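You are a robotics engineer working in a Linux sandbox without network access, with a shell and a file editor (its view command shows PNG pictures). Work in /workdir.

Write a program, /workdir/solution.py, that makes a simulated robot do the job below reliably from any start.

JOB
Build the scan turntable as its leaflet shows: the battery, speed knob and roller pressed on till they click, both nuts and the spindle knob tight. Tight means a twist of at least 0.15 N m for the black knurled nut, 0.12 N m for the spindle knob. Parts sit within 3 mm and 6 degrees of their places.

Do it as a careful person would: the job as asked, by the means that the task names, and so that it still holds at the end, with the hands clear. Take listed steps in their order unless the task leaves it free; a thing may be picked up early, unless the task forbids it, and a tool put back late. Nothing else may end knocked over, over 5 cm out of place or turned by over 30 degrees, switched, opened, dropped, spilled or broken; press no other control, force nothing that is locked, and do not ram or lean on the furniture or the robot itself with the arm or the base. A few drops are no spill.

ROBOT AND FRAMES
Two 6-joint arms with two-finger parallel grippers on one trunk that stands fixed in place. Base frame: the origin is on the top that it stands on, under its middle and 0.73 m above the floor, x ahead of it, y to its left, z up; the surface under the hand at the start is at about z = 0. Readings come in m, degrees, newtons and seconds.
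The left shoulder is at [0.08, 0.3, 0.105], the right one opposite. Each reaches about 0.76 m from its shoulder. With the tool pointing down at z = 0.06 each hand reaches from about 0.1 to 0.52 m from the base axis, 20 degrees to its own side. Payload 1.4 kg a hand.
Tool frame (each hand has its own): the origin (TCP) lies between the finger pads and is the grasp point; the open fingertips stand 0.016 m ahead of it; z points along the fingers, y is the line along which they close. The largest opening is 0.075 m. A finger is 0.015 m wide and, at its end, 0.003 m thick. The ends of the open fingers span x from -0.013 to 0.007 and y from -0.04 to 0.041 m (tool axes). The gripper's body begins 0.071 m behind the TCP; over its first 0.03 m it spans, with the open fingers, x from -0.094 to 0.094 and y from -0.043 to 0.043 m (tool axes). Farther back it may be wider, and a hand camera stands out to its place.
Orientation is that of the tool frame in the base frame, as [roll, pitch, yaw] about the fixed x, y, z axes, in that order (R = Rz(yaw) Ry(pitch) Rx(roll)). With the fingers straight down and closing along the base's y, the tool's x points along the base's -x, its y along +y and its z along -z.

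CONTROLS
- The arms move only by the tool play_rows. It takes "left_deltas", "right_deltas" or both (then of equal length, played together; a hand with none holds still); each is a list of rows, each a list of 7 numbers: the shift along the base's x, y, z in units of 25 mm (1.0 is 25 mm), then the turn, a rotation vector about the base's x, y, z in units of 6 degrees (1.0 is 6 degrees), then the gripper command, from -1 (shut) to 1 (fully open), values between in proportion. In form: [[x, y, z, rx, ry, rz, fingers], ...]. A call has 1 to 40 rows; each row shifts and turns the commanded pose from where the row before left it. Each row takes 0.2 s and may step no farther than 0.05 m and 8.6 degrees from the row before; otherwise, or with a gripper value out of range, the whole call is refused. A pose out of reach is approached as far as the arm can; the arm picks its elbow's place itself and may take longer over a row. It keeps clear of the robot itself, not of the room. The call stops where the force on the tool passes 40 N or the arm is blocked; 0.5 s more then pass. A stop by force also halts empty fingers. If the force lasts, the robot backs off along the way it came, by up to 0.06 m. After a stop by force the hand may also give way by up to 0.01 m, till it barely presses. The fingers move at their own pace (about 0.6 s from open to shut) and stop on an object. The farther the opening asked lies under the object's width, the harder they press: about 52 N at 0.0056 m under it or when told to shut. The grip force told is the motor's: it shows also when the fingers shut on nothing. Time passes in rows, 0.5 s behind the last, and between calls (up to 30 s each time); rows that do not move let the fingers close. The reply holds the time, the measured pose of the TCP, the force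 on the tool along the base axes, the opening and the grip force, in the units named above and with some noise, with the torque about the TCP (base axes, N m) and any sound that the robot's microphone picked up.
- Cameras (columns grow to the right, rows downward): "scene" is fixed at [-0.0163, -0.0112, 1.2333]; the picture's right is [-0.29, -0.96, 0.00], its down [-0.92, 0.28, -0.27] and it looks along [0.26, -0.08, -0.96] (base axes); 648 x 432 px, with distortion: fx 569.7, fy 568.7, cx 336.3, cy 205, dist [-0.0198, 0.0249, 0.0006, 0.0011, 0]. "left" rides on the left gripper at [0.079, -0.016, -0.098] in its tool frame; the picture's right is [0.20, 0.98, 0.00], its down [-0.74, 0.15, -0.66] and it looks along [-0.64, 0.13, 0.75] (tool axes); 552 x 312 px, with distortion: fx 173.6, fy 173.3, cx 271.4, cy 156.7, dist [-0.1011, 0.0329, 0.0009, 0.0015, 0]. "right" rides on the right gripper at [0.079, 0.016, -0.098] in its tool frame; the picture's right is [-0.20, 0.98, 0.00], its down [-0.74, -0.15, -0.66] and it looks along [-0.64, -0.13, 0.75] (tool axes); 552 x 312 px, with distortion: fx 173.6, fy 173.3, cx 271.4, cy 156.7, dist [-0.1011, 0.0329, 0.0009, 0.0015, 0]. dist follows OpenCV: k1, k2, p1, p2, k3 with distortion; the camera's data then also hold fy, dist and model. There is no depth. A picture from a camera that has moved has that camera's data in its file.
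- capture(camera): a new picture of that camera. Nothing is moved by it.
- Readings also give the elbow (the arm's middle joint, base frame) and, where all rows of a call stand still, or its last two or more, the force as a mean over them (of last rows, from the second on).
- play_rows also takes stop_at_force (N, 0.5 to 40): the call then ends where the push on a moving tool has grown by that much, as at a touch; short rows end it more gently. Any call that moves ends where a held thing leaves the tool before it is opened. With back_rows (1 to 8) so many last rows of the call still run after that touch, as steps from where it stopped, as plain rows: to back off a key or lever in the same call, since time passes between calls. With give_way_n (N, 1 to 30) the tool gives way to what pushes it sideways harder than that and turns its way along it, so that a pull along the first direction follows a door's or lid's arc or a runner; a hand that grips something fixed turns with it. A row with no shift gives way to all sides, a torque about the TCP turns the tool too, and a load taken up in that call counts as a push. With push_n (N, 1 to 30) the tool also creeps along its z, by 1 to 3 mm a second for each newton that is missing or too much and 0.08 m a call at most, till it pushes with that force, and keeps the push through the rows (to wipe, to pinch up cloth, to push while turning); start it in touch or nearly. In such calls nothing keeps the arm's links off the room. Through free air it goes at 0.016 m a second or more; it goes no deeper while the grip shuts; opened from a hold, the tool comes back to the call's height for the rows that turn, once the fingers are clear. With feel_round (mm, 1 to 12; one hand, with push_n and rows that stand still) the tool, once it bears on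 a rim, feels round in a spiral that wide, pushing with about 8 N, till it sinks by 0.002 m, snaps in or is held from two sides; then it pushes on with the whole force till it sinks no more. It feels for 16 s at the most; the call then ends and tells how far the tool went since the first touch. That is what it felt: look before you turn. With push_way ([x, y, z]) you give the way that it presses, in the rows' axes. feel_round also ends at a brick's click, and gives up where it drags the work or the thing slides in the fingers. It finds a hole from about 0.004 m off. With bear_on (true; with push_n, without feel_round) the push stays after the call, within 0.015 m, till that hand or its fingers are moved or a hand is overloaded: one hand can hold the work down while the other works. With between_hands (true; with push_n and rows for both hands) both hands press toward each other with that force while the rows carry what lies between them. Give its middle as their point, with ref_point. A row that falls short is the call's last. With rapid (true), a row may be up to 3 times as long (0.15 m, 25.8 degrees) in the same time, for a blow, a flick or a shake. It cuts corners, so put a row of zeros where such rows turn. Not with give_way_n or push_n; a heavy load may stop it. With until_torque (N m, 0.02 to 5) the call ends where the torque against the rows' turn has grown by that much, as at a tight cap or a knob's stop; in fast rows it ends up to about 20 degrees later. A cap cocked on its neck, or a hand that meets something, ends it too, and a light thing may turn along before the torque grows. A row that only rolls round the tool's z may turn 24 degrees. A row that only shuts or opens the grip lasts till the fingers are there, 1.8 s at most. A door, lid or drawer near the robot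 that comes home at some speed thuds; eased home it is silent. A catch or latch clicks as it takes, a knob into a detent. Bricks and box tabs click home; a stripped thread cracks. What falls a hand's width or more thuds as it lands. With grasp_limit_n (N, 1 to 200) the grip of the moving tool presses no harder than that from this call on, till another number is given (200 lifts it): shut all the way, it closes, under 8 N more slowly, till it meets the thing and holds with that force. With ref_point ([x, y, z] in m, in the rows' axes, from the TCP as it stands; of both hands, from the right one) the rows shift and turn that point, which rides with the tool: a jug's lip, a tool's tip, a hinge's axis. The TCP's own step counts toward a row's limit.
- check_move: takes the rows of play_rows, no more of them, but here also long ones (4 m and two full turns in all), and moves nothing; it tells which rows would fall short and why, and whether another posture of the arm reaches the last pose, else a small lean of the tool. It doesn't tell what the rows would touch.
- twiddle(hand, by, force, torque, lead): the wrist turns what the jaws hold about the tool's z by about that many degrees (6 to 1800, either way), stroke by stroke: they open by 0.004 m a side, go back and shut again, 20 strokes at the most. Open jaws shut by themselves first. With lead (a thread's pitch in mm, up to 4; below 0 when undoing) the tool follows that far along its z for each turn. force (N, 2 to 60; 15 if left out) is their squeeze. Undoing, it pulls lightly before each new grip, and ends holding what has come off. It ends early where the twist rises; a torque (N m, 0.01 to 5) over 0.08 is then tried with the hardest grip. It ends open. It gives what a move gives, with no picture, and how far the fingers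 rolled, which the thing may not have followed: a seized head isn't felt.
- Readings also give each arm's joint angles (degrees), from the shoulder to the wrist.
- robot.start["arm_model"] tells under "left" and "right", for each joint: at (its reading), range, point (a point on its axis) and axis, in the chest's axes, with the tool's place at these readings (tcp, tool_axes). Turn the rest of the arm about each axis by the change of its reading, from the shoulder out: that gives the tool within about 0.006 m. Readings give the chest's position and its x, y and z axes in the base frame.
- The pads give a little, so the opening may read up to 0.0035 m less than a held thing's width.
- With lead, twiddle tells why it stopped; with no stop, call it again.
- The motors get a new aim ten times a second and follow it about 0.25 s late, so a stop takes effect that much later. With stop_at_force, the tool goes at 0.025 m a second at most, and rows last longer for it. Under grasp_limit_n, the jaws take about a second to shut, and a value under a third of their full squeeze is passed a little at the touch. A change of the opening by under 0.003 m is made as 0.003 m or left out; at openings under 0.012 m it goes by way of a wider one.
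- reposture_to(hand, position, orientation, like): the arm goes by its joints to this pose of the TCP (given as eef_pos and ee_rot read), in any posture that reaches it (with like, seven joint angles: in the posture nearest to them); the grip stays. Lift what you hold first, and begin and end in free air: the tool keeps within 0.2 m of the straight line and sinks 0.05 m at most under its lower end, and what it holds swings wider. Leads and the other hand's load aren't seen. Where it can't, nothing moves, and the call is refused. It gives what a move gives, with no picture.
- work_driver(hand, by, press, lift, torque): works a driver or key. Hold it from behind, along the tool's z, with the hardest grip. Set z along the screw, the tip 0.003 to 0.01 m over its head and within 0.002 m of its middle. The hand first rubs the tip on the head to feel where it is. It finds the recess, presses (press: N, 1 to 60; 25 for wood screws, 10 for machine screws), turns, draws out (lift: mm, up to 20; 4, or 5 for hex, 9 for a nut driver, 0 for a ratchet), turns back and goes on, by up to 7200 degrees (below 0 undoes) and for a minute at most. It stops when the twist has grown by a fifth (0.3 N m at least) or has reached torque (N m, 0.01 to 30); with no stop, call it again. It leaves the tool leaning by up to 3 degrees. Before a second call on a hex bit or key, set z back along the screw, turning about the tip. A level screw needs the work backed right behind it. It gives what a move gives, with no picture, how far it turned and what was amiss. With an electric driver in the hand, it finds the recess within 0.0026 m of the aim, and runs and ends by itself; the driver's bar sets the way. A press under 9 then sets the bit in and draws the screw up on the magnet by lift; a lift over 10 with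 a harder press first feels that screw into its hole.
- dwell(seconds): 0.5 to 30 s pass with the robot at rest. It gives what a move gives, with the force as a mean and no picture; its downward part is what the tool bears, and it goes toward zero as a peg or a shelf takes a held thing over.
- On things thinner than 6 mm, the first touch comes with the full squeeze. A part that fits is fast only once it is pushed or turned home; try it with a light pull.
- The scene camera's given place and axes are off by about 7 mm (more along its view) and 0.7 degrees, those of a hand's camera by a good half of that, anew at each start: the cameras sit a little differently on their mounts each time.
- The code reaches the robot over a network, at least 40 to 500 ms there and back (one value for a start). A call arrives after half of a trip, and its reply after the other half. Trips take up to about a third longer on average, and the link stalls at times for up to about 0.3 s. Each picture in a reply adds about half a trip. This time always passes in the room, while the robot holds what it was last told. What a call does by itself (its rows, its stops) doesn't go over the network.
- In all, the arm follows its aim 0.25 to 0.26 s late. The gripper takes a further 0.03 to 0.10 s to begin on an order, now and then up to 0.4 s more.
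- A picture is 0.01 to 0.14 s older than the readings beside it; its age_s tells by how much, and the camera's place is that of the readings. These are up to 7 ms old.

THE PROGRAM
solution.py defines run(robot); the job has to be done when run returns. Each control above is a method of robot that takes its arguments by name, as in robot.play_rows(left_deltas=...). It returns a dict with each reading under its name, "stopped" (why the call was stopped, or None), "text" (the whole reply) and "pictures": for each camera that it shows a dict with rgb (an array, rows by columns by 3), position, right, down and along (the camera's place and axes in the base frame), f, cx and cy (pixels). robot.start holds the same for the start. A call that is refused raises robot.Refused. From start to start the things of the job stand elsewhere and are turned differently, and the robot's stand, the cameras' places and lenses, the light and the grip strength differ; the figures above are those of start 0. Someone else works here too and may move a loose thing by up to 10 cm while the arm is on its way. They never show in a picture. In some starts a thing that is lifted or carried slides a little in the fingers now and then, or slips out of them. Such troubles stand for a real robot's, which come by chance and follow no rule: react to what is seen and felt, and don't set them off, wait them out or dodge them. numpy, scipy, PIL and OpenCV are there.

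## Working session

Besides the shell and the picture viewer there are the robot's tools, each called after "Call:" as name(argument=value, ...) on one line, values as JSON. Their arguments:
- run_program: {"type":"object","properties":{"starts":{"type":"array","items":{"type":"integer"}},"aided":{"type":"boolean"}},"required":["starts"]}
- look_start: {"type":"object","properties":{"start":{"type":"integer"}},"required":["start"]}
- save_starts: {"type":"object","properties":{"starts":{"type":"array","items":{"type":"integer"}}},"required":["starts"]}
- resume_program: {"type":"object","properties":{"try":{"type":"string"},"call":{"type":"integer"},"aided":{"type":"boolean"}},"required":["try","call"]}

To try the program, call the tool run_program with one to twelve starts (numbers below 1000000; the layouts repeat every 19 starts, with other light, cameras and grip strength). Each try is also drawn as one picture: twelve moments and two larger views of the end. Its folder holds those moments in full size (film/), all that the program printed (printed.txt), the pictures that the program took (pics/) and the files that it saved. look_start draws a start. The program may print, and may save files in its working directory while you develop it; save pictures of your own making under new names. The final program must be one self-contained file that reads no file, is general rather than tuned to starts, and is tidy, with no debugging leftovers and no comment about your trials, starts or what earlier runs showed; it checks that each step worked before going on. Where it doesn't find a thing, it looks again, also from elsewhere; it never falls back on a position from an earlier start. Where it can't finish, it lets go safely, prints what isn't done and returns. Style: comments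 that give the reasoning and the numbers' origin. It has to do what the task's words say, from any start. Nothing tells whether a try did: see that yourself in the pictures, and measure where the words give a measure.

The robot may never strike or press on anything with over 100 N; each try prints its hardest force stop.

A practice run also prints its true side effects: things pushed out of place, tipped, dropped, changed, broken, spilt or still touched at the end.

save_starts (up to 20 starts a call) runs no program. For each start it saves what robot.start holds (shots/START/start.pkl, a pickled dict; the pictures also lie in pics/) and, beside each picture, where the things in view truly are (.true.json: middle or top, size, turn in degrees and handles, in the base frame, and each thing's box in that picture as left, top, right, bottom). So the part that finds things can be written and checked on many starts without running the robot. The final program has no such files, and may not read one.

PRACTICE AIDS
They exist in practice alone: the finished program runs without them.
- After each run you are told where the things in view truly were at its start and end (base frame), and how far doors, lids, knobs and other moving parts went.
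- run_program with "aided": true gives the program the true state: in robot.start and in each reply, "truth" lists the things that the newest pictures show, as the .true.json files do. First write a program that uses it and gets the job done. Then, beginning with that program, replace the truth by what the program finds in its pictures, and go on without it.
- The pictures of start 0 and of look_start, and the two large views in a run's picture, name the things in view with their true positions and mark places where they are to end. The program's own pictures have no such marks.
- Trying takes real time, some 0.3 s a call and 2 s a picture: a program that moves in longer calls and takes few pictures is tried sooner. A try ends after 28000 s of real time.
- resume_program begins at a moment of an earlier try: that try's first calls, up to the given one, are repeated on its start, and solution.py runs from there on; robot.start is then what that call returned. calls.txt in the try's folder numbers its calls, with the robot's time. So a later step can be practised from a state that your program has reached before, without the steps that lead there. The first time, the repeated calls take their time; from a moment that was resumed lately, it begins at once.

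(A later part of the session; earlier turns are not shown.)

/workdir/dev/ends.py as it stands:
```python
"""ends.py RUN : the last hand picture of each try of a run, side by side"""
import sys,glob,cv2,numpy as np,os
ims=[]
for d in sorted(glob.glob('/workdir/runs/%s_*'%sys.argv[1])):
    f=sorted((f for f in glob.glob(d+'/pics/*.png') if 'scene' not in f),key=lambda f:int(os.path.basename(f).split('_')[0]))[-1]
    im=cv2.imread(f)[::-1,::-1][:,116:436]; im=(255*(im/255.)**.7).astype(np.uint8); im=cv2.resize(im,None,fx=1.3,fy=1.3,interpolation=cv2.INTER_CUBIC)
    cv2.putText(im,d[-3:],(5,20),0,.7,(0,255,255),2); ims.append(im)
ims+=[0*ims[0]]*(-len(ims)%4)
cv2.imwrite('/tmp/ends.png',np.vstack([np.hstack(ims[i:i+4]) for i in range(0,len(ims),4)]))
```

Call:
run_program(starts=[445,446,447,448,449,450,451,452,453,454,455,456], aided=false)

```text
start 445: the program ran to its end; ended at 2136 s after 877 calls; force stops 0; side effects: none; picture: runs/061_start445/film.png
truly, at the start (base frame, m): turntable base middle [0.44, -0.065, 0.048], turned -90.0 degrees; speed controller middle [0.329, 0.174, 0.016], turned 8.0 degrees; can motor middle [0.303, 0.304, 0.02], turned 13.0 degrees; idler wheel middle [0.481, 0.264, 0.006], turned -87.0 degrees; drum wheel middle [0.415, 0.116, 0.011], turned 40.0 degrees; ball post middle [0.269, -0.454, 0.026], turned -42.0 degrees; ball post middle [0.147, -0.25, 0.026], turned -76.0 degrees; ball post middle [0.308, -0.042, 0.026], turned -175.0 degrees; motor bridge middle [0.128, -0.11, 0.005], turned -177.0 degrees; scan platter middle [0.443, -0.274, 0.011], turned -88.0 degrees; marker peg middle [0.256, -0.056, 0.022], turned -170.0 degrees; marker peg middle [0.231, -0.206, 0.022], turned -110.0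 degrees; marker peg middle [0.308, -0.191, 0.022], turned 95.0 degrees; battery pack middle [0.296, 0.238, 0.01], turned 3.0 degrees; speed knob middle [0.251, 0.117, 0.008], turned 179.0 degrees; drive roller middle [0.245, -0.016, 0.007], turned -75.0 degrees
truly, at the end (base frame, m): turntable base middle [0.439, -0.065, 0.048], turned -90.0 degrees; speed controller middle [0.406, 0.023, 0.03], turned -90.0 degrees; can motor middle [0.44, -0.036, 0.034], turned -1.0 degrees; idler wheel middle [0.439, -0.067, 0.05], turned -177.0 degrees; ball post middle [0.481, -0.093, 0.04], turned -57.0 degrees; ball post middle [0.398, -0.094, 0.04], turned 44.0 degrees; motor bridge middle [0.44, -0.037, 0.063], turned 90.0 degrees; scan platter middle [0.44, -0.117, 0.077], turned -90.0 degrees; marker peg middle [0.481, -0.093, 0.094], turned 174.0 degrees; marker peg middle [0.44, -0.165, 0.094], turned 114.0 degrees; marker peg middle [0.398, -0.093, 0.094], turned -56.0 degrees; battery pack middle [0.477, 0.023, 0.024], turned 90.0 degrees; speed knob middle [0.406, 0.023, 0.043], turned 180.0 degrees; drive roller middle [0.44, -0.036, 0.05], turned -134.0 degrees; black knurled nut middle [0.482, -0.036, 0.076], turned 163.0 degrees; black knurled nut middle [0.396, -0.036, 0.076], turned -170.0 degrees
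Trying anew: the nut is not between the fingers.

start 446: the program ran to its end; ended at 2568 s after 897 calls; force stops 0; side effects: none; picture: runs/061_start446/film.png
truly, at the start (base frame, m): turntable base middle [0.403, 0.002, 0.048], turned -85.0 degrees; speed controller middle [0.208, -0.048, 0.016], turned 179.0 degrees; can motor middle [0.499, -0.216, 0.02], turned 121.0 degrees; idler wheel middle [0.554, 0.24, 0.006], turned -143.0 degrees; drum wheel middle [0.386, 0.26, 0.011], turned -90.0 degrees; ball post middle [0.407, -0.392, 0.026], turned 79.0 degrees; ball post middle [0.434, -0.263, 0.026], turned 2.0 degrees; ball post middle [0.211, -0.304, 0.026], turned 22.0 degrees; motor bridge middle [0.243, 0.261, 0.005], turned 72.0 degrees; scan platter middle [0.548, -0.351, 0.011], turned 158.0 degrees; marker peg middle [0.389, -0.174, 0.022], turned 114.0 degrees; marker peg middle [0.219, -0.233, 0.022], turned 169.0 degrees; marker peg middle [0.262, -0.374, 0.022], turned -64.0 degrees; battery pack middle [0.178, 0.045, 0.01], turned 94.0 degrees; speed knob middle [0.488, 0.252, 0.008], turned 72.0 degrees; drive roller middle [0.139, 0.124, 0.007], turned 48.0 degrees
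truly, at the end (base frame, m): turntable base middle [0.402, 0.002, 0.048], turned -85.0 degrees; speed controller middle [0.362, 0.087, 0.03], turned 94.0 degrees; can motor middle [0.4, 0.031, 0.034], turned -100.0 degrees; idler wheel middle [0.402, 0.001, 0.05], turned 131.0 degrees; drum wheel middle [0.406, -0.05, 0.055], turned -176.0 degrees; ball post middle [0.411, -0.098, 0.04], turned 128.0 degrees; ball post middle [0.446, -0.022, 0.04], turned -9.0 degrees; ball post middle [0.364, -0.029, 0.04], turned -139.0 degrees; motor bridge middle [0.399, 0.03, 0.063], turned 95.0 degrees; scan platter middle [0.407, -0.049, 0.077], turned 154.0 degrees; marker peg middle [0.447, -0.022, 0.094], turned 102.0 degrees; marker peg middle [0.41, -0.098, 0.094], turned 53.0 degrees; marker peg middle [0.364, -0.029, 0.094], turned 136.0 degrees; battery pack middle [0.433, 0.093, 0.024], turned 94.0 degrees; speed knob middle [0.362, 0.087, 0.043], turned 62.0 degrees; black knurled nut middle [0.357, 0.027, 0.076], turned 46.0 degrees
Trying anew: the motor is not where it was seen.

start 447: the program ran to its end; ended at 2079 s after 899 calls; force stops 0; side effects: none; picture: runs/061_start447/film.png
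truly, at the start (base frame, m): turntable base middle [0.407, -0.095, 0.048], turned -90.0 degrees; speed controller middle [0.613, 0.206, 0.016], turned 68.0 degrees; can motor middle [0.45, 0.082, 0.02], turned 118.0 degrees; idler wheel middle [0.382, 0.165, 0.006], turned 105.0 degrees; drum wheel middle [0.09, 0.109, 0.011], turned -166.0 degrees; ball post middle [0.285, -0.124, 0.026], turned -21.0 degrees; ball post middle [0.144, -0.293, 0.026], turned -128.0 degrees; ball post middle [0.449, -0.255, 0.026], turned 160.0 degrees; motor bridge middle [0.507, 0.303, 0.005], turned 99.0 degrees; scan platter middle [0.521, -0.399, 0.011], turned 11.0 degrees; marker peg middle [0.276, -0.165, 0.022], turned -60.0 degrees; marker peg middle [0.248, -0.037, 0.022], turned -36.0 degrees; marker peg middle [0.195, -0.346, 0.022], turned 170.0 degrees; battery pack middle [0.322, 0.081, 0.01], turned 55.0 degrees; speed knob middle [0.142, -0.196, 0.008], turned 11.0 degrees; drive roller middle [0.258, -0.211, 0.007], turned 113.0 degrees
truly, at the end (base frame, m): turntable base middle [0.408, -0.095, 0.048], turned -90.0 degrees; speed controller middle [0.373, -0.008, 0.03], turned -90.0 degrees; can motor middle [0.408, -0.067, 0.034], turned 88.0 degrees; idler wheel middle [0.408, -0.097, 0.05], turned 135.0 degrees; drum wheel middle [0.408, -0.147, 0.055], turned 104.0 degrees; ball post middle [0.407, -0.195, 0.04], turned 114.0 degrees; ball post middle [0.367, -0.124, 0.04], turned 37.0 degrees; ball post middle [0.449, -0.124, 0.04], turned 146.0 degrees; motor bridge middle [0.407, -0.067, 0.063], turned 91.0 degrees; scan platter middle [0.408, -0.147, 0.077], turned 31.0 degrees; marker peg middle [0.366, -0.124, 0.094], turned -73.0 degrees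; marker peg middle [0.449, -0.122, 0.094], turned -140.0 degrees; marker peg middle [0.408, -0.195, 0.094], turned 125.0 degrees; battery pack middle [0.446, -0.007, 0.024], turned 90.0 degrees; speed knob middle [0.373, -0.008, 0.043], turned -3.0 degrees; black knurled nut middle [0.451, -0.066, 0.076], turned 30.0 degrees

start 448: the program ran to its end; ended at 2575 s after 971 calls; force stops 0; side effects: none; picture: runs/061_start448/film.png
truly, at the start (base frame, m): turntable base middle [0.407, -0.045, 0.048], turned -90.0 degrees; speed controller middle [0.426, 0.158, 0.016], turned -93.0 degrees; can motor middle [0.358, 0.196, 0.02], turned 146.0 degrees; idler wheel middle [0.522, 0.318, 0.006], turned 29.0 degrees; drum wheel middle [0.391, 0.326, 0.011], turned -58.0 degrees; ball post middle [0.314, -0.409, 0.026], turned 8.0 degrees; ball post middle [0.211, -0.34, 0.026], turned 118.0 degrees; ball post middle [0.193, -0.289, 0.026], turned 11.0 degrees; motor bridge middle [0.103, 0.084, 0.005], turned 176.0 degrees; scan platter middle [0.478, -0.349, 0.011], turned -69.0 degrees; marker peg middle [0.502, -0.15, 0.022], turned -179.0 degrees; marker peg middle [0.137, -0.219, 0.022], turned 45.0 degrees; marker peg middle [0.51, -0.202, 0.022], turned -42.0 degrees; battery pack middle [0.269, 0.283, 0.01], turned -86.0 degrees; speed knob middle [0.117, -0.042, 0.008], turned -55.0 degrees; drive roller middle [0.225, 0.05, 0.007], turned -14.0 degrees
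truly, at the end (base frame, m): turntable base middle [0.407, -0.046, 0.048], turned -90.0 degrees; speed controller middle [0.372, 0.042, 0.03], turned -90.0 degrees; can motor middle [0.406, -0.016, 0.034], turned 99.0 degrees; idler wheel middle [0.406, -0.047, 0.05], turned -75.0 degrees; drum wheel middle [0.407, -0.098, 0.055], turned -42.0 degrees; ball post middle [0.407, -0.146, 0.04], turned -141.0 degrees; ball post middle [0.448, -0.074, 0.04], turned -150.0 degrees; motor bridge middle [0.406, -0.016, 0.063], turned 90.0 degrees; scan platter middle [0.407, -0.098, 0.077], turned 30.0 degrees; marker peg middle [0.407, -0.146, 0.094], turned -75.0 degrees; marker peg middle [0.449, -0.074, 0.094], turned -57.0 degrees; marker peg middle [0.366, -0.074, 0.094], turned -41.0 degrees; battery pack middle [0.445, 0.042, 0.024], turned 90.0 degrees; speed knob middle [0.372, 0.042, 0.043], turned -74.0 degrees; black knurled nut middle [0.45, -0.017, 0.076], turned -151.0 degrees; black knurled nut middle [0.364, -0.017, 0.076], turned -25.0 degrees
Trying anew: the speed knob is not where it was seen.
Trying anew: stopped in row 5 (right hand): the held thing left the tool; the commanded pose is now the measured one.
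Trying anew: stopped in row 7 (right hand): the held thing left the tool; the commanded pose is now the measured one.

start 449: the program ran to its end; ended at 2323 s after 965 calls; force stops 0; side effects: none; picture: runs/061_start449/film.png
truly, at the start (base frame, m): turntable base middle [0.396, -0.008, 0.048], turned -88.0 degrees; speed controller middle [0.488, 0.322, 0.016], turned 72.0 degrees; can motor middle [0.274, -0.019, 0.02], turned 1.0 degrees; idler wheel middle [0.398, 0.408, 0.006], turned 79.0 degrees; drum wheel middle [0.17, 0.075, 0.011], turned -25.0 degrees; ball post middle [0.199, -0.256, 0.026], turned 163.0 degrees; ball post middle [0.22, -0.088, 0.026], turned -120.0 degrees; ball post middle [0.157, -0.205, 0.026], turned -11.0 degrees; motor bridge middle [0.271, 0.342, 0.005], turned 155.0 degrees; scan platter middle [0.467, -0.225, 0.011], turned -90.0 degrees; marker peg middle [0.18, -0.164, 0.022], turned 115.0 degrees; marker peg middle [0.226, -0.011, 0.022], turned -87.0 degrees; marker peg middle [0.331, -0.355, 0.022], turned 169.0 degrees; battery pack middle [0.409, 0.274, 0.01], turned 82.0 degrees; speed knob middle [0.26, 0.219, 0.008], turned -170.0 degrees; drive roller middle [0.295, -0.09, 0.007], turned 44.0 degrees
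truly, at the end (base frame, m): turntable base middle [0.396, -0.008, 0.048], turned -88.0 degrees; speed controller middle [0.359, 0.079, 0.03], turned 92.0 degrees; can motor middle [0.395, 0.021, 0.034], turned -43.0 degrees; idler wheel middle [0.396, -0.01, 0.05], turned 67.0 degrees; drum wheel middle [0.397, -0.06, 0.055], turned -23.0 degrees; ball post middle [0.438, -0.035, 0.04], turned -24.0 degrees; motor bridge middle [0.394, 0.021, 0.063], turned 92.0 degrees; scan platter middle [0.398, -0.059, 0.077], turned -86.0 degrees; marker peg middle [0.401, -0.107, 0.094], turned -21.0 degrees; marker peg middle [0.437, -0.033, 0.094], turned -97.0 degrees; marker peg middle [0.355, -0.038, 0.094], turned 172.0 degrees; battery pack middle [0.431, 0.082, 0.024], turned -88.0 degrees; speed knob middle [0.359, 0.079, 0.043], turned -32.0 degrees; black knurled nut middle [0.352, 0.02, 0.076], turned 0.0 degrees; black knurled nut middle [0.438, 0.023, 0.076], turned 22.0 degrees; spindle knob middle [0.398, -0.06, 0.097], turned -120.0 degrees
Trying anew: stopped in row 10 (left hand): the held thing left the tool; the commanded pose is now the measured one.

start 450: the program ran to its end; ended at 2388 s after 1091 calls; force stops 0; side effects: none; picture: runs/061_start450/film.png
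truly, at the start (base frame, m): turntable base middle [0.375, -0.063, 0.048], turned -98.0 degrees; speed controller middle [0.159, 0.001, 0.016], turned -24.0 degrees; can motor middle [0.443, 0.144, 0.02], turned 108.0 degrees; idler wheel middle [0.347, 0.21, 0.006], turned -22.0 degrees; drum wheel middle [0.2, 0.234, 0.011], turned 107.0 degrees; ball post middle [0.141, -0.37, 0.026], turned 157.0 degrees; ball post middle [0.262, -0.451, 0.026], turned 153.0 degrees; ball post middle [0.204, -0.091, 0.026], turned -101.0 degrees; motor bridge middle [0.511, 0.222, 0.005], turned -94.0 degrees; scan platter middle [0.4, -0.336, 0.011], turned -5.0 degrees; marker peg middle [0.478, -0.452, 0.022], turned -2.0 degrees; marker peg middle [0.089, -0.033, 0.022], turned -102.0 degrees; marker peg middle [0.256, -0.077, 0.022], turned -63.0 degrees; battery pack middle [0.201, 0.105, 0.01], turned 81.0 degrees; speed knob middle [0.238, 0.04, 0.008], turned 139.0 degrees; drive roller middle [0.23, -0.215, 0.007], turned -8.0 degrees
truly, at the end (base frame, m): turntable base middle [0.375, -0.063, 0.048], turned -98.0 degrees; speed controller middle [0.353, 0.028, 0.03], turned -98.0 degrees; idler wheel middle [0.374, -0.064, 0.05], turned -135.0 degrees; drum wheel middle [0.368, -0.115, 0.055], turned 87.0 degrees; ball post middle [0.412, -0.096, 0.04], turned 163.0 degrees; ball post middle [0.362, -0.162, 0.04], turned 26.0 degrees; ball post middle [0.33, -0.086, 0.04], turned -93.0 degrees; motor bridge middle [0.379, -0.034, 0.063], turned -97.0 degrees; scan platter middle [0.368, -0.114, 0.077], turned 23.0 degrees; marker peg middle [0.362, -0.162, 0.094], turned 110.0 degrees; marker peg middle [0.329, -0.085, 0.094], turned -94.0 degrees; marker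 peg middle [0.412, -0.096, 0.094], turned -85.0 degrees; battery pack middle [0.424, 0.019, 0.024], turned 82.0 degrees; speed knob middle [0.353, 0.028, 0.043], turned 147.0 degrees; black knurled nut middle [0.336, -0.029, 0.076], turned -128.0 degrees; black knurled nut middle [0.421, -0.04, 0.076], turned 179.0 degrees

start 451: the program ran to its end; ended at 2626 s after 1012 calls; force stops 0; side effects: none; picture: runs/061_start451/film.png
truly, at the start (base frame, m): turntable base middle [0.407, -0.045, 0.048], turned -90.0 degrees; speed controller middle [0.521, 0.278, 0.016], turned 5.0 degrees; can motor middle [0.255, 0.064, 0.02], turned 53.0 degrees; idler wheel middle [0.601, 0.217, 0.006], turned 152.0 degrees; drum wheel middle [0.189, -0.024, 0.011], turned -154.0 degrees; ball post middle [0.287, -0.048, 0.026], turned -135.0 degrees; ball post middle [0.516, -0.013, 0.026], turned 77.0 degrees; ball post middle [0.332, -0.407, 0.026], turned 117.0 degrees; motor bridge middle [0.385, 0.242, 0.005], turned 72.0 degrees; scan platter middle [0.549, -0.367, 0.011], turned 28.0 degrees; marker peg middle [0.137, -0.171, 0.022], turned -117.0 degrees; marker peg middle [0.336, -0.273, 0.022], turned 27.0 degrees; marker peg middle [0.514, -0.113, 0.022], turned -106.0 degrees; battery pack middle [0.352, 0.133, 0.01], turned 174.0 degrees; speed knob middle [0.415, 0.15, 0.008], turned -130.0 degrees; drive roller middle [0.273, 0.161, 0.007], turned 107.0 degrees
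truly, at the end (base frame, m): turntable base middle [0.407, -0.046, 0.048], turned -90.0 degrees; speed controller middle [0.373, 0.043, 0.03], turned -91.0 degrees; idler wheel middle [0.407, -0.047, 0.05], turned 151.0 degrees; ball post middle [0.366, -0.074, 0.04], turned -14.0 degrees; motor bridge middle [0.407, -0.017, 0.063], turned 90.0 degrees; scan platter middle [0.406, -0.098, 0.077], turned 31.0 degrees; marker peg middle [0.365, -0.075, 0.094], turned -27.0 degrees; marker peg middle [0.407, -0.146, 0.094], turned 113.0 degrees; marker peg middle [0.448, -0.074, 0.094], turned -103.0 degrees; battery pack middle [0.445, 0.042, 0.024], turned 90.0 degrees; speed knob middle [0.373, 0.043, 0.043], turned 138.0 degrees; black knurled nut middle [0.364, -0.017, 0.076], turned 57.0 degrees; black knurled nut middle [0.45, -0.017, 0.076], turned 133.0 degrees; spindle knob middle [0.406, -0.098, 0.097], turned 124.0 degrees; depth camera plug middle [-0.136, -0.679, 0.063], turned -174.0 degrees; depth camera lead middle [-0.012, -0.643, 0.039]

start 452: the program ran to its end; ended at 2170 s after 885 calls; force stops 0; side effects: none; picture: runs/061_start452/film.png
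truly, at the start (base frame, m): turntable base middle [0.407, -0.245, 0.048], turned -90.0 degrees; speed controller middle [0.155, -0.086, 0.016], turned -20.0 degrees; can motor middle [0.253, -0.077, 0.02], turned 64.0 degrees; idler wheel middle [0.605, 0.041, 0.006], turned 176.0 degrees; drum wheel middle [0.271, 0.1, 0.011], turned -154.0 degrees; ball post middle [0.282, -0.164, 0.026], turned 64.0 degrees; ball post middle [0.547, -0.525, 0.026], turned 80.0 degrees; ball post middle [0.511, -0.344, 0.026], turned 100.0 degrees; motor bridge middle [0.44, -0.008, 0.005], turned -148.0 degrees; scan platter middle [0.447, -0.516, 0.011], turned -95.0 degrees; marker peg middle [0.211, -0.419, 0.022], turned -62.0 degrees; marker peg middle [0.167, -0.486, 0.022], turned -35.0 degrees; battery pack middle [0.23, -0.238, 0.01], turned 106.0 degrees; speed knob middle [0.281, -0.266, 0.008], turned 110.0 degrees; drive roller middle [0.141, -0.276, 0.007], turned 166.0 degrees; black knurled nut middle [0.513, -0.263, 0.008], turned 73.0 degrees
truly, at the end (base frame, m): turntable base middle [0.406, -0.244, 0.048], turned -90.0 degrees; speed controller middle [0.372, -0.157, 0.03], turned 90.0 degrees; idler wheel middle [0.406, -0.246, 0.05], turned 101.0 degrees; ball post middle [0.406, -0.344, 0.04], turned -147.0 degrees; ball post middle [0.364, -0.273, 0.04], turned 79.0 degrees; ball post middle [0.447, -0.273, 0.04], turned 175.0 degrees; motor bridge middle [0.405, -0.216, 0.063], turned 90.0 degrees; scan platter middle [0.406, -0.297, 0.077], turned -91.0 degrees; marker peg middle [0.447, -0.273, 0.094], turned 33.0 degrees; marker peg middle [0.405, -0.345, 0.094], turned -122.0 degrees; marker peg middle [0.365, -0.272, 0.094], turned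 -142.0 degrees; battery pack middle [0.444, -0.156, 0.024], turned 90.0 degrees; speed knob middle [0.372, -0.157, 0.043], turned 125.0 degrees; black knurled nut middle [0.363, -0.216, 0.076], turned 42.0 degrees; black knurled nut middle [0.449, -0.215, 0.076], turned -76.0 degrees; spindle knob middle [0.406, -0.296, 0.097], turned 11.0 degrees
Trying anew: the speed knob is not between the fingers.

start 453: the program ran to its end; ended at 2406 s after 994 calls; force stops 0; side effects: none; picture: runs/061_start453/film.png
truly, at the start (base frame, m): turntable base middle [0.439, -0.145, 0.048], turned -94.0 degrees; speed controller middle [0.16, -0.291, 0.016], turned 134.0 degrees; can motor middle [0.457, 0.034, 0.02], turned 36.0 degrees; idler wheel middle [0.416, 0.178, 0.006], turned 1.0 degrees; drum wheel middle [0.304, 0.0, 0.011], turned -93.0 degrees; ball post middle [0.278, -0.188, 0.026], turned 39.0 degrees; ball post middle [0.114, -0.45, 0.026], turned 110.0 degrees; motor bridge middle [0.514, 0.155, 0.005], turned -176.0 degrees; scan platter middle [0.462, -0.384, 0.011], turned -85.0 degrees; marker peg middle [0.359, -0.51, 0.022], turned 176.0 degrees; marker peg middle [0.326, -0.261, 0.022], turned 19.0 degrees; marker peg middle [0.149, -0.235, 0.022], turned 147.0 degrees; battery pack middle [0.223, -0.092, 0.01], turned 121.0 degrees; speed knob middle [0.114, -0.194, 0.008], turned 59.0 degrees; drive roller middle [0.386, 0.109, 0.007], turned 100.0 degrees; black knurled nut middle [0.31, 0.114, 0.008], turned -17.0 degrees
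truly, at the end (base frame, m): turntable base middle [0.439, -0.145, 0.048], turned -94.0 degrees; speed controller middle [0.412, -0.055, 0.03], turned -94.0 degrees; can motor middle [0.442, -0.116, 0.034], turned 76.0 degrees; idler wheel middle [0.44, -0.147, 0.05], turned 27.0 degrees; ball post middle [0.396, -0.171, 0.04], turned -74.0 degrees; motor bridge middle [0.441, -0.117, 0.063], turned -94.0 degrees; scan platter middle [0.436, -0.197, 0.077], turned -95.0 degrees; marker peg middle [0.479, -0.176, 0.094], turned -99.0 degrees; marker peg middle [0.396, -0.17, 0.094], turned 13.0 degrees; marker peg middle [0.432, -0.244, 0.094], turned 25.0 degrees; battery pack middle [0.484, -0.06, 0.024], turned 86.0 degrees; speed knob middle [0.412, -0.055, 0.043], turned 159.0 degrees; black knurled nut middle [0.399, -0.113, 0.076], turned 107.0 degrees; black knurled nut middle [0.484, -0.119, 0.076], turned 59.0 degrees; spindle knob middle [0.436, -0.197, 0.097], turned 180.0 degrees; depth camera plug middle [-0.136, -0.779, 0.063], turned -174.0 degrees
Trying anew: the speed controller is not where it was seen.

start 454: the program ran to its end; ended at 2178 s after 983 calls; force stops 0; side effects: none; picture: runs/061_start454/film.png
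truly, at the start (base frame, m): turntable base middle [0.411, -0.149, 0.048], turned -90.0 degrees; speed controller middle [0.308, 0.113, 0.016], turned 73.0 degrees; can motor middle [0.489, 0.072, 0.02], turned 13.0 degrees; idler wheel middle [0.239, 0.048, 0.006], turned 179.0 degrees; drum wheel middle [0.284, -0.14, 0.011], turned -24.0 degrees; ball post middle [0.514, -0.06, 0.026], turned 32.0 degrees; ball post middle [0.228, -0.448, 0.026], turned -156.0 degrees; ball post middle [0.254, -0.265, 0.026], turned -17.0 degrees; motor bridge middle [0.404, 0.17, 0.005], turned -50.0 degrees; scan platter middle [0.445, -0.401, 0.011], turned -93.0 degrees; marker peg middle [0.256, -0.21, 0.022], turned 82.0 degrees; marker peg middle [0.178, -0.167, 0.022], turned -138.0 degrees; battery pack middle [0.537, 0.204, 0.01], turned -38.0 degrees; speed knob middle [0.139, -0.24, 0.008], turned -20.0 degrees; drive roller middle [0.196, -0.265, 0.007], turned -54.0 degrees; black knurled nut middle [0.368, 0.015, 0.008], turned -48.0 degrees
truly, at the end (base frame, m): turntable base middle [0.41, -0.15, 0.048], turned -90.0 degrees; speed controller middle [0.377, -0.062, 0.03], turned 90.0 degrees; can motor middle [0.411, -0.121, 0.034], turned 57.0 degrees; idler wheel middle [0.411, -0.151, 0.05], turned -166.0 degrees; ball post middle [0.368, -0.177, 0.04], turned -43.0 degrees; motor bridge middle [0.411, -0.121, 0.063], turned -90.0 degrees; scan platter middle [0.41, -0.201, 0.077], turned -90.0 degrees; marker peg middle [0.451, -0.177, 0.094], turned 142.0 degrees; marker peg middle [0.41, -0.249, 0.094], turned 40.0 degrees; marker peg middle [0.369, -0.178, 0.094], turned -47.0 degrees; battery pack middle [0.448, -0.062, 0.024], turned -90.0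 degrees; speed knob middle [0.377, -0.062, 0.043], turned 130.0 degrees; black knurled nut middle [0.367, -0.12, 0.076], turned -78.0 degrees; black knurled nut middle [0.453, -0.121, 0.076], turned -65.0 degrees; spindle knob middle [0.41, -0.202, 0.097], turned 136.0 degrees; depth camera plug middle [-0.136, -0.779, 0.063], turned -174.0 degrees
Trying anew: the battery is not between the fingers.

start 455: the program ran to its end; ended at 2653 s after 1031 calls; force stops 0; side effects: none; picture: runs/061_start455/film.png
truly, at the start (base frame, m): turntable base middle [0.401, -0.058, 0.048], turned -94.0 degrees; speed controller middle [0.197, 0.16, 0.016], turned -113.0 degrees; can motor middle [0.456, 0.203, 0.02], turned 64.0 degrees; idler wheel middle [0.316, 0.297, 0.006], turned 33.0 degrees; drum wheel middle [0.343, 0.136, 0.011], turned -115.0 degrees; ball post middle [0.23, -0.145, 0.026], turned 109.0 degrees; ball post middle [0.254, -0.299, 0.026], turned -124.0 degrees; motor bridge middle [0.516, 0.309, 0.005], turned -166.0 degrees; scan platter middle [0.494, -0.357, 0.011], turned 88.0 degrees; marker peg middle [0.168, 0.04, 0.022], turned 30.0 degrees; marker peg middle [0.272, 0.011, 0.022], turned 74.0 degrees; marker peg middle [0.319, -0.396, 0.022], turned 79.0 degrees; battery pack middle [0.124, 0.121, 0.01], turned 169.0 degrees; speed knob middle [0.425, 0.114, 0.008], turned 175.0 degrees; drive roller middle [0.206, 0.03, 0.007], turned -103.0 degrees; black knurled nut middle [0.318, 0.204, 0.008], turned -104.0 degrees
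truly, at the end (base frame, m): turntable base middle [0.4, -0.059, 0.048], turned -94.0 degrees; speed controller middle [0.373, 0.03, 0.03], turned -94.0 degrees; can motor middle [0.403, -0.03, 0.034], turned 29.0 degrees; ball post middle [0.393, -0.158, 0.04], turned -106.0 degrees; ball post middle [0.357, -0.084, 0.04], turned -160.0 degrees; motor bridge middle [0.403, -0.031, 0.063], turned -94.0 degrees; scan platter middle [0.397, -0.111, 0.077], turned 145.0 degrees; marker peg middle [0.358, -0.084, 0.094], turned 27.0 degrees; marker peg middle [0.393, -0.159, 0.094], turned 38.0 degrees; marker peg middle [0.441, -0.091, 0.094], turned 63.0 degrees; battery pack middle [0.445, 0.026, 0.024], turned -94.0 degrees; speed knob middle [0.373, 0.03, 0.043], turned -175.0 degrees; black knurled nut middle [0.445, -0.033, 0.076], turned 131.0 degrees; black knurled nut middle [0.36, -0.027, 0.076], turned -116.0 degrees; spindle knob middle [0.397, -0.111, 0.097], turned 24.0 degrees; depth camera plug middle [-0.136, -0.679, 0.063], turned -174.0 degrees

start 456: the program ran to its end; ended at 2519 s after 977 calls; force stops 0; side effects: none; picture: runs/061_start456/film.png
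truly, at the start (base frame, m): turntable base middle [0.411, -0.223, 0.048], turned -89.0 degrees; speed controller middle [0.357, 0.08, 0.016], turned 65.0 degrees; can motor middle [0.303, -0.127, 0.02], turned 64.0 degrees; idler wheel middle [0.458, -0.037, 0.006], turned 33.0 degrees; drum wheel middle [0.156, -0.215, 0.011], turned -170.0 degrees; ball post middle [0.371, -0.6, 0.026], turned -52.0 degrees; ball post middle [0.095, -0.484, 0.026], turned -30.0 degrees; motor bridge middle [0.099, -0.07, 0.005], turned 170.0 degrees; scan platter middle [0.51, -0.577, 0.011], turned 52.0 degrees; marker peg middle [0.174, -0.319, 0.022], turned -54.0 degrees; marker peg middle [0.411, -0.417, 0.022], turned 166.0 degrees; marker peg middle [0.295, -0.345, 0.022], turned -113.0 degrees; battery pack middle [0.482, 0.1, 0.01], turned 107.0 degrees; speed knob middle [0.286, -0.05, 0.008], turned 57.0 degrees; drive roller middle [0.326, -0.021, 0.007], turned -130.0 degrees; black knurled nut middle [0.516, -0.135, 0.008], turned 154.0 degrees
truly, at the end (base frame, m): turntable base middle [0.41, -0.222, 0.048], turned -90.0 degrees; speed controller middle [0.375, -0.135, 0.03], turned 91.0 degrees; can motor middle [0.409, -0.193, 0.034], turned 94.0 degrees; idler wheel middle [0.409, -0.224, 0.05], turned 49.0 degrees; drum wheel middle [0.41, -0.274, 0.055], turned -81.0 degrees; ball post middle [0.369, -0.251, 0.04], turned -105.0 degrees; ball post middle [0.411, -0.322, 0.04], turned -74.0 degrees; motor bridge middle [0.409, -0.193, 0.063], turned 91.0 degrees; scan platter middle [0.411, -0.274, 0.077], turned 152.0 degrees; marker peg middle [0.452, -0.249, 0.094], turned 106.0 degrees; marker peg middle [0.369, -0.251, 0.094], turned -178.0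 degrees; marker peg middle [0.412, -0.322, 0.094], turned -142.0 degrees; battery pack middle [0.447, -0.134, 0.024], turned 91.0 degrees; speed knob middle [0.375, -0.135, 0.043], turned 27.0 degrees; black knurled nut middle [0.453, -0.193, 0.076], turned -41.0 degrees; black knurled nut middle [0.367, -0.194, 0.076], turned 42.0 degrees
```

```bash
cd /workdir/dev; python ends.py 061; ls /workdir/runs/061_start445; head -c 1500 /workdir/runs/061_start445/calls.txt; echo; for s in 445 446 447 448 449 450 451 452 453 454 455 456; do echo "== $s"; cat /workdir/runs/061_start$s/printed.txt | head -10; done
```

```text
calls.txt
film
film.png
pics
printed.txt
solution.py
1 5.4 s play_rows
2 10.6 s play_rows
3 10.7 s capture
4 20.4 s check_move
5 26.9 s play_rows
6 27.0 s capture
7 27.5 s check_move
8 32.2 s play_rows
9 32.3 s capture
10 32.8 s check_move
11 35.5 s play_rows
12 35.6 s capture
13 36.1 s check_move
14 42.2 s play_rows
15 42.4 s capture
16 42.9 s check_move
17 45.6 s play_rows
18 45.7 s capture
19 46.2 s check_move
20 47.8 s play_rows
21 48.0 s capture
22 48.5 s check_move
23 53.5 s play_rows
24 53.6 s capture
25 54.1 s check_move
26 59.4 s play_rows
27 59.5 s capture
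28 66.3 s play_rows
29 66.5 s check_move
30 72.5 s play_rows
31 72.6 s capture
32 73.2 s check_move
33 77.3 s play_rows
34 77.4 s capture
35 77.9 s check_move
36 81.0 s play_rows
37 81.1 s capture
38 81.6 s check_move
39 88.5 s play_rows
40 88.6 s capture
41 89.1 s check_move
42 91.8 s play_rows
43 91.9 s capture
44 92.4 s check_move
45 98.2 s play_rows
46 98.4 s capture
47 99.0 s check_move
48 105.5 s play_rows
49 105.5 s capture
50 106.2 s check_move
51 108.8 s play_rows
52 108.9 s capture
53 115.4 s play_rows
54 115.5 s capture
55 116.6 s capture
56 121.5 s check_move
57 126.9 s play_rows
58 127.0 s capture
59 130.9 s play_rows
60 133.4 s play_rows
61 133.5 s capture
62 134.6 s play_rows
63 135.8 s play_rows
64 135.9 s capture
65 140.7 s play_rows
66 140.8 s capture
67 143.1 s play_rows
68 144.9 s play_rows
69 145.0 s capture
70 146.8 s play_rows
71 148.9 s play_rows
72 150.1 s play_rows
73 151.2 s play_rows
74 152.2 s play_rows
75 154.0 s play_rows
76 154.1 s ca
== 445
Trying anew: the nut is not between the fingers.
== 446
Trying anew: the motor is not where it was seen.
== 447
== 448
Trying anew: the speed knob is not where it was seen.
Trying anew: stopped in row 5 (right hand): the held thing left the tool; the commanded pose is now the measured one.
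Trying anew: stopped in row 7 (right hand): the held thing left the tool; the commanded pose is now the measured one.
== 449
Trying anew: stopped in row 10 (left hand): the held thing left the tool; the commanded pose is now the measured one.
== 450
== 451
== 452
Trying anew: the speed knob is not between the fingers.
== 453
Trying anew: the speed controller is not where it was seen.
== 454
Trying anew: the battery is not between the fingers.
== 455
== 456
```

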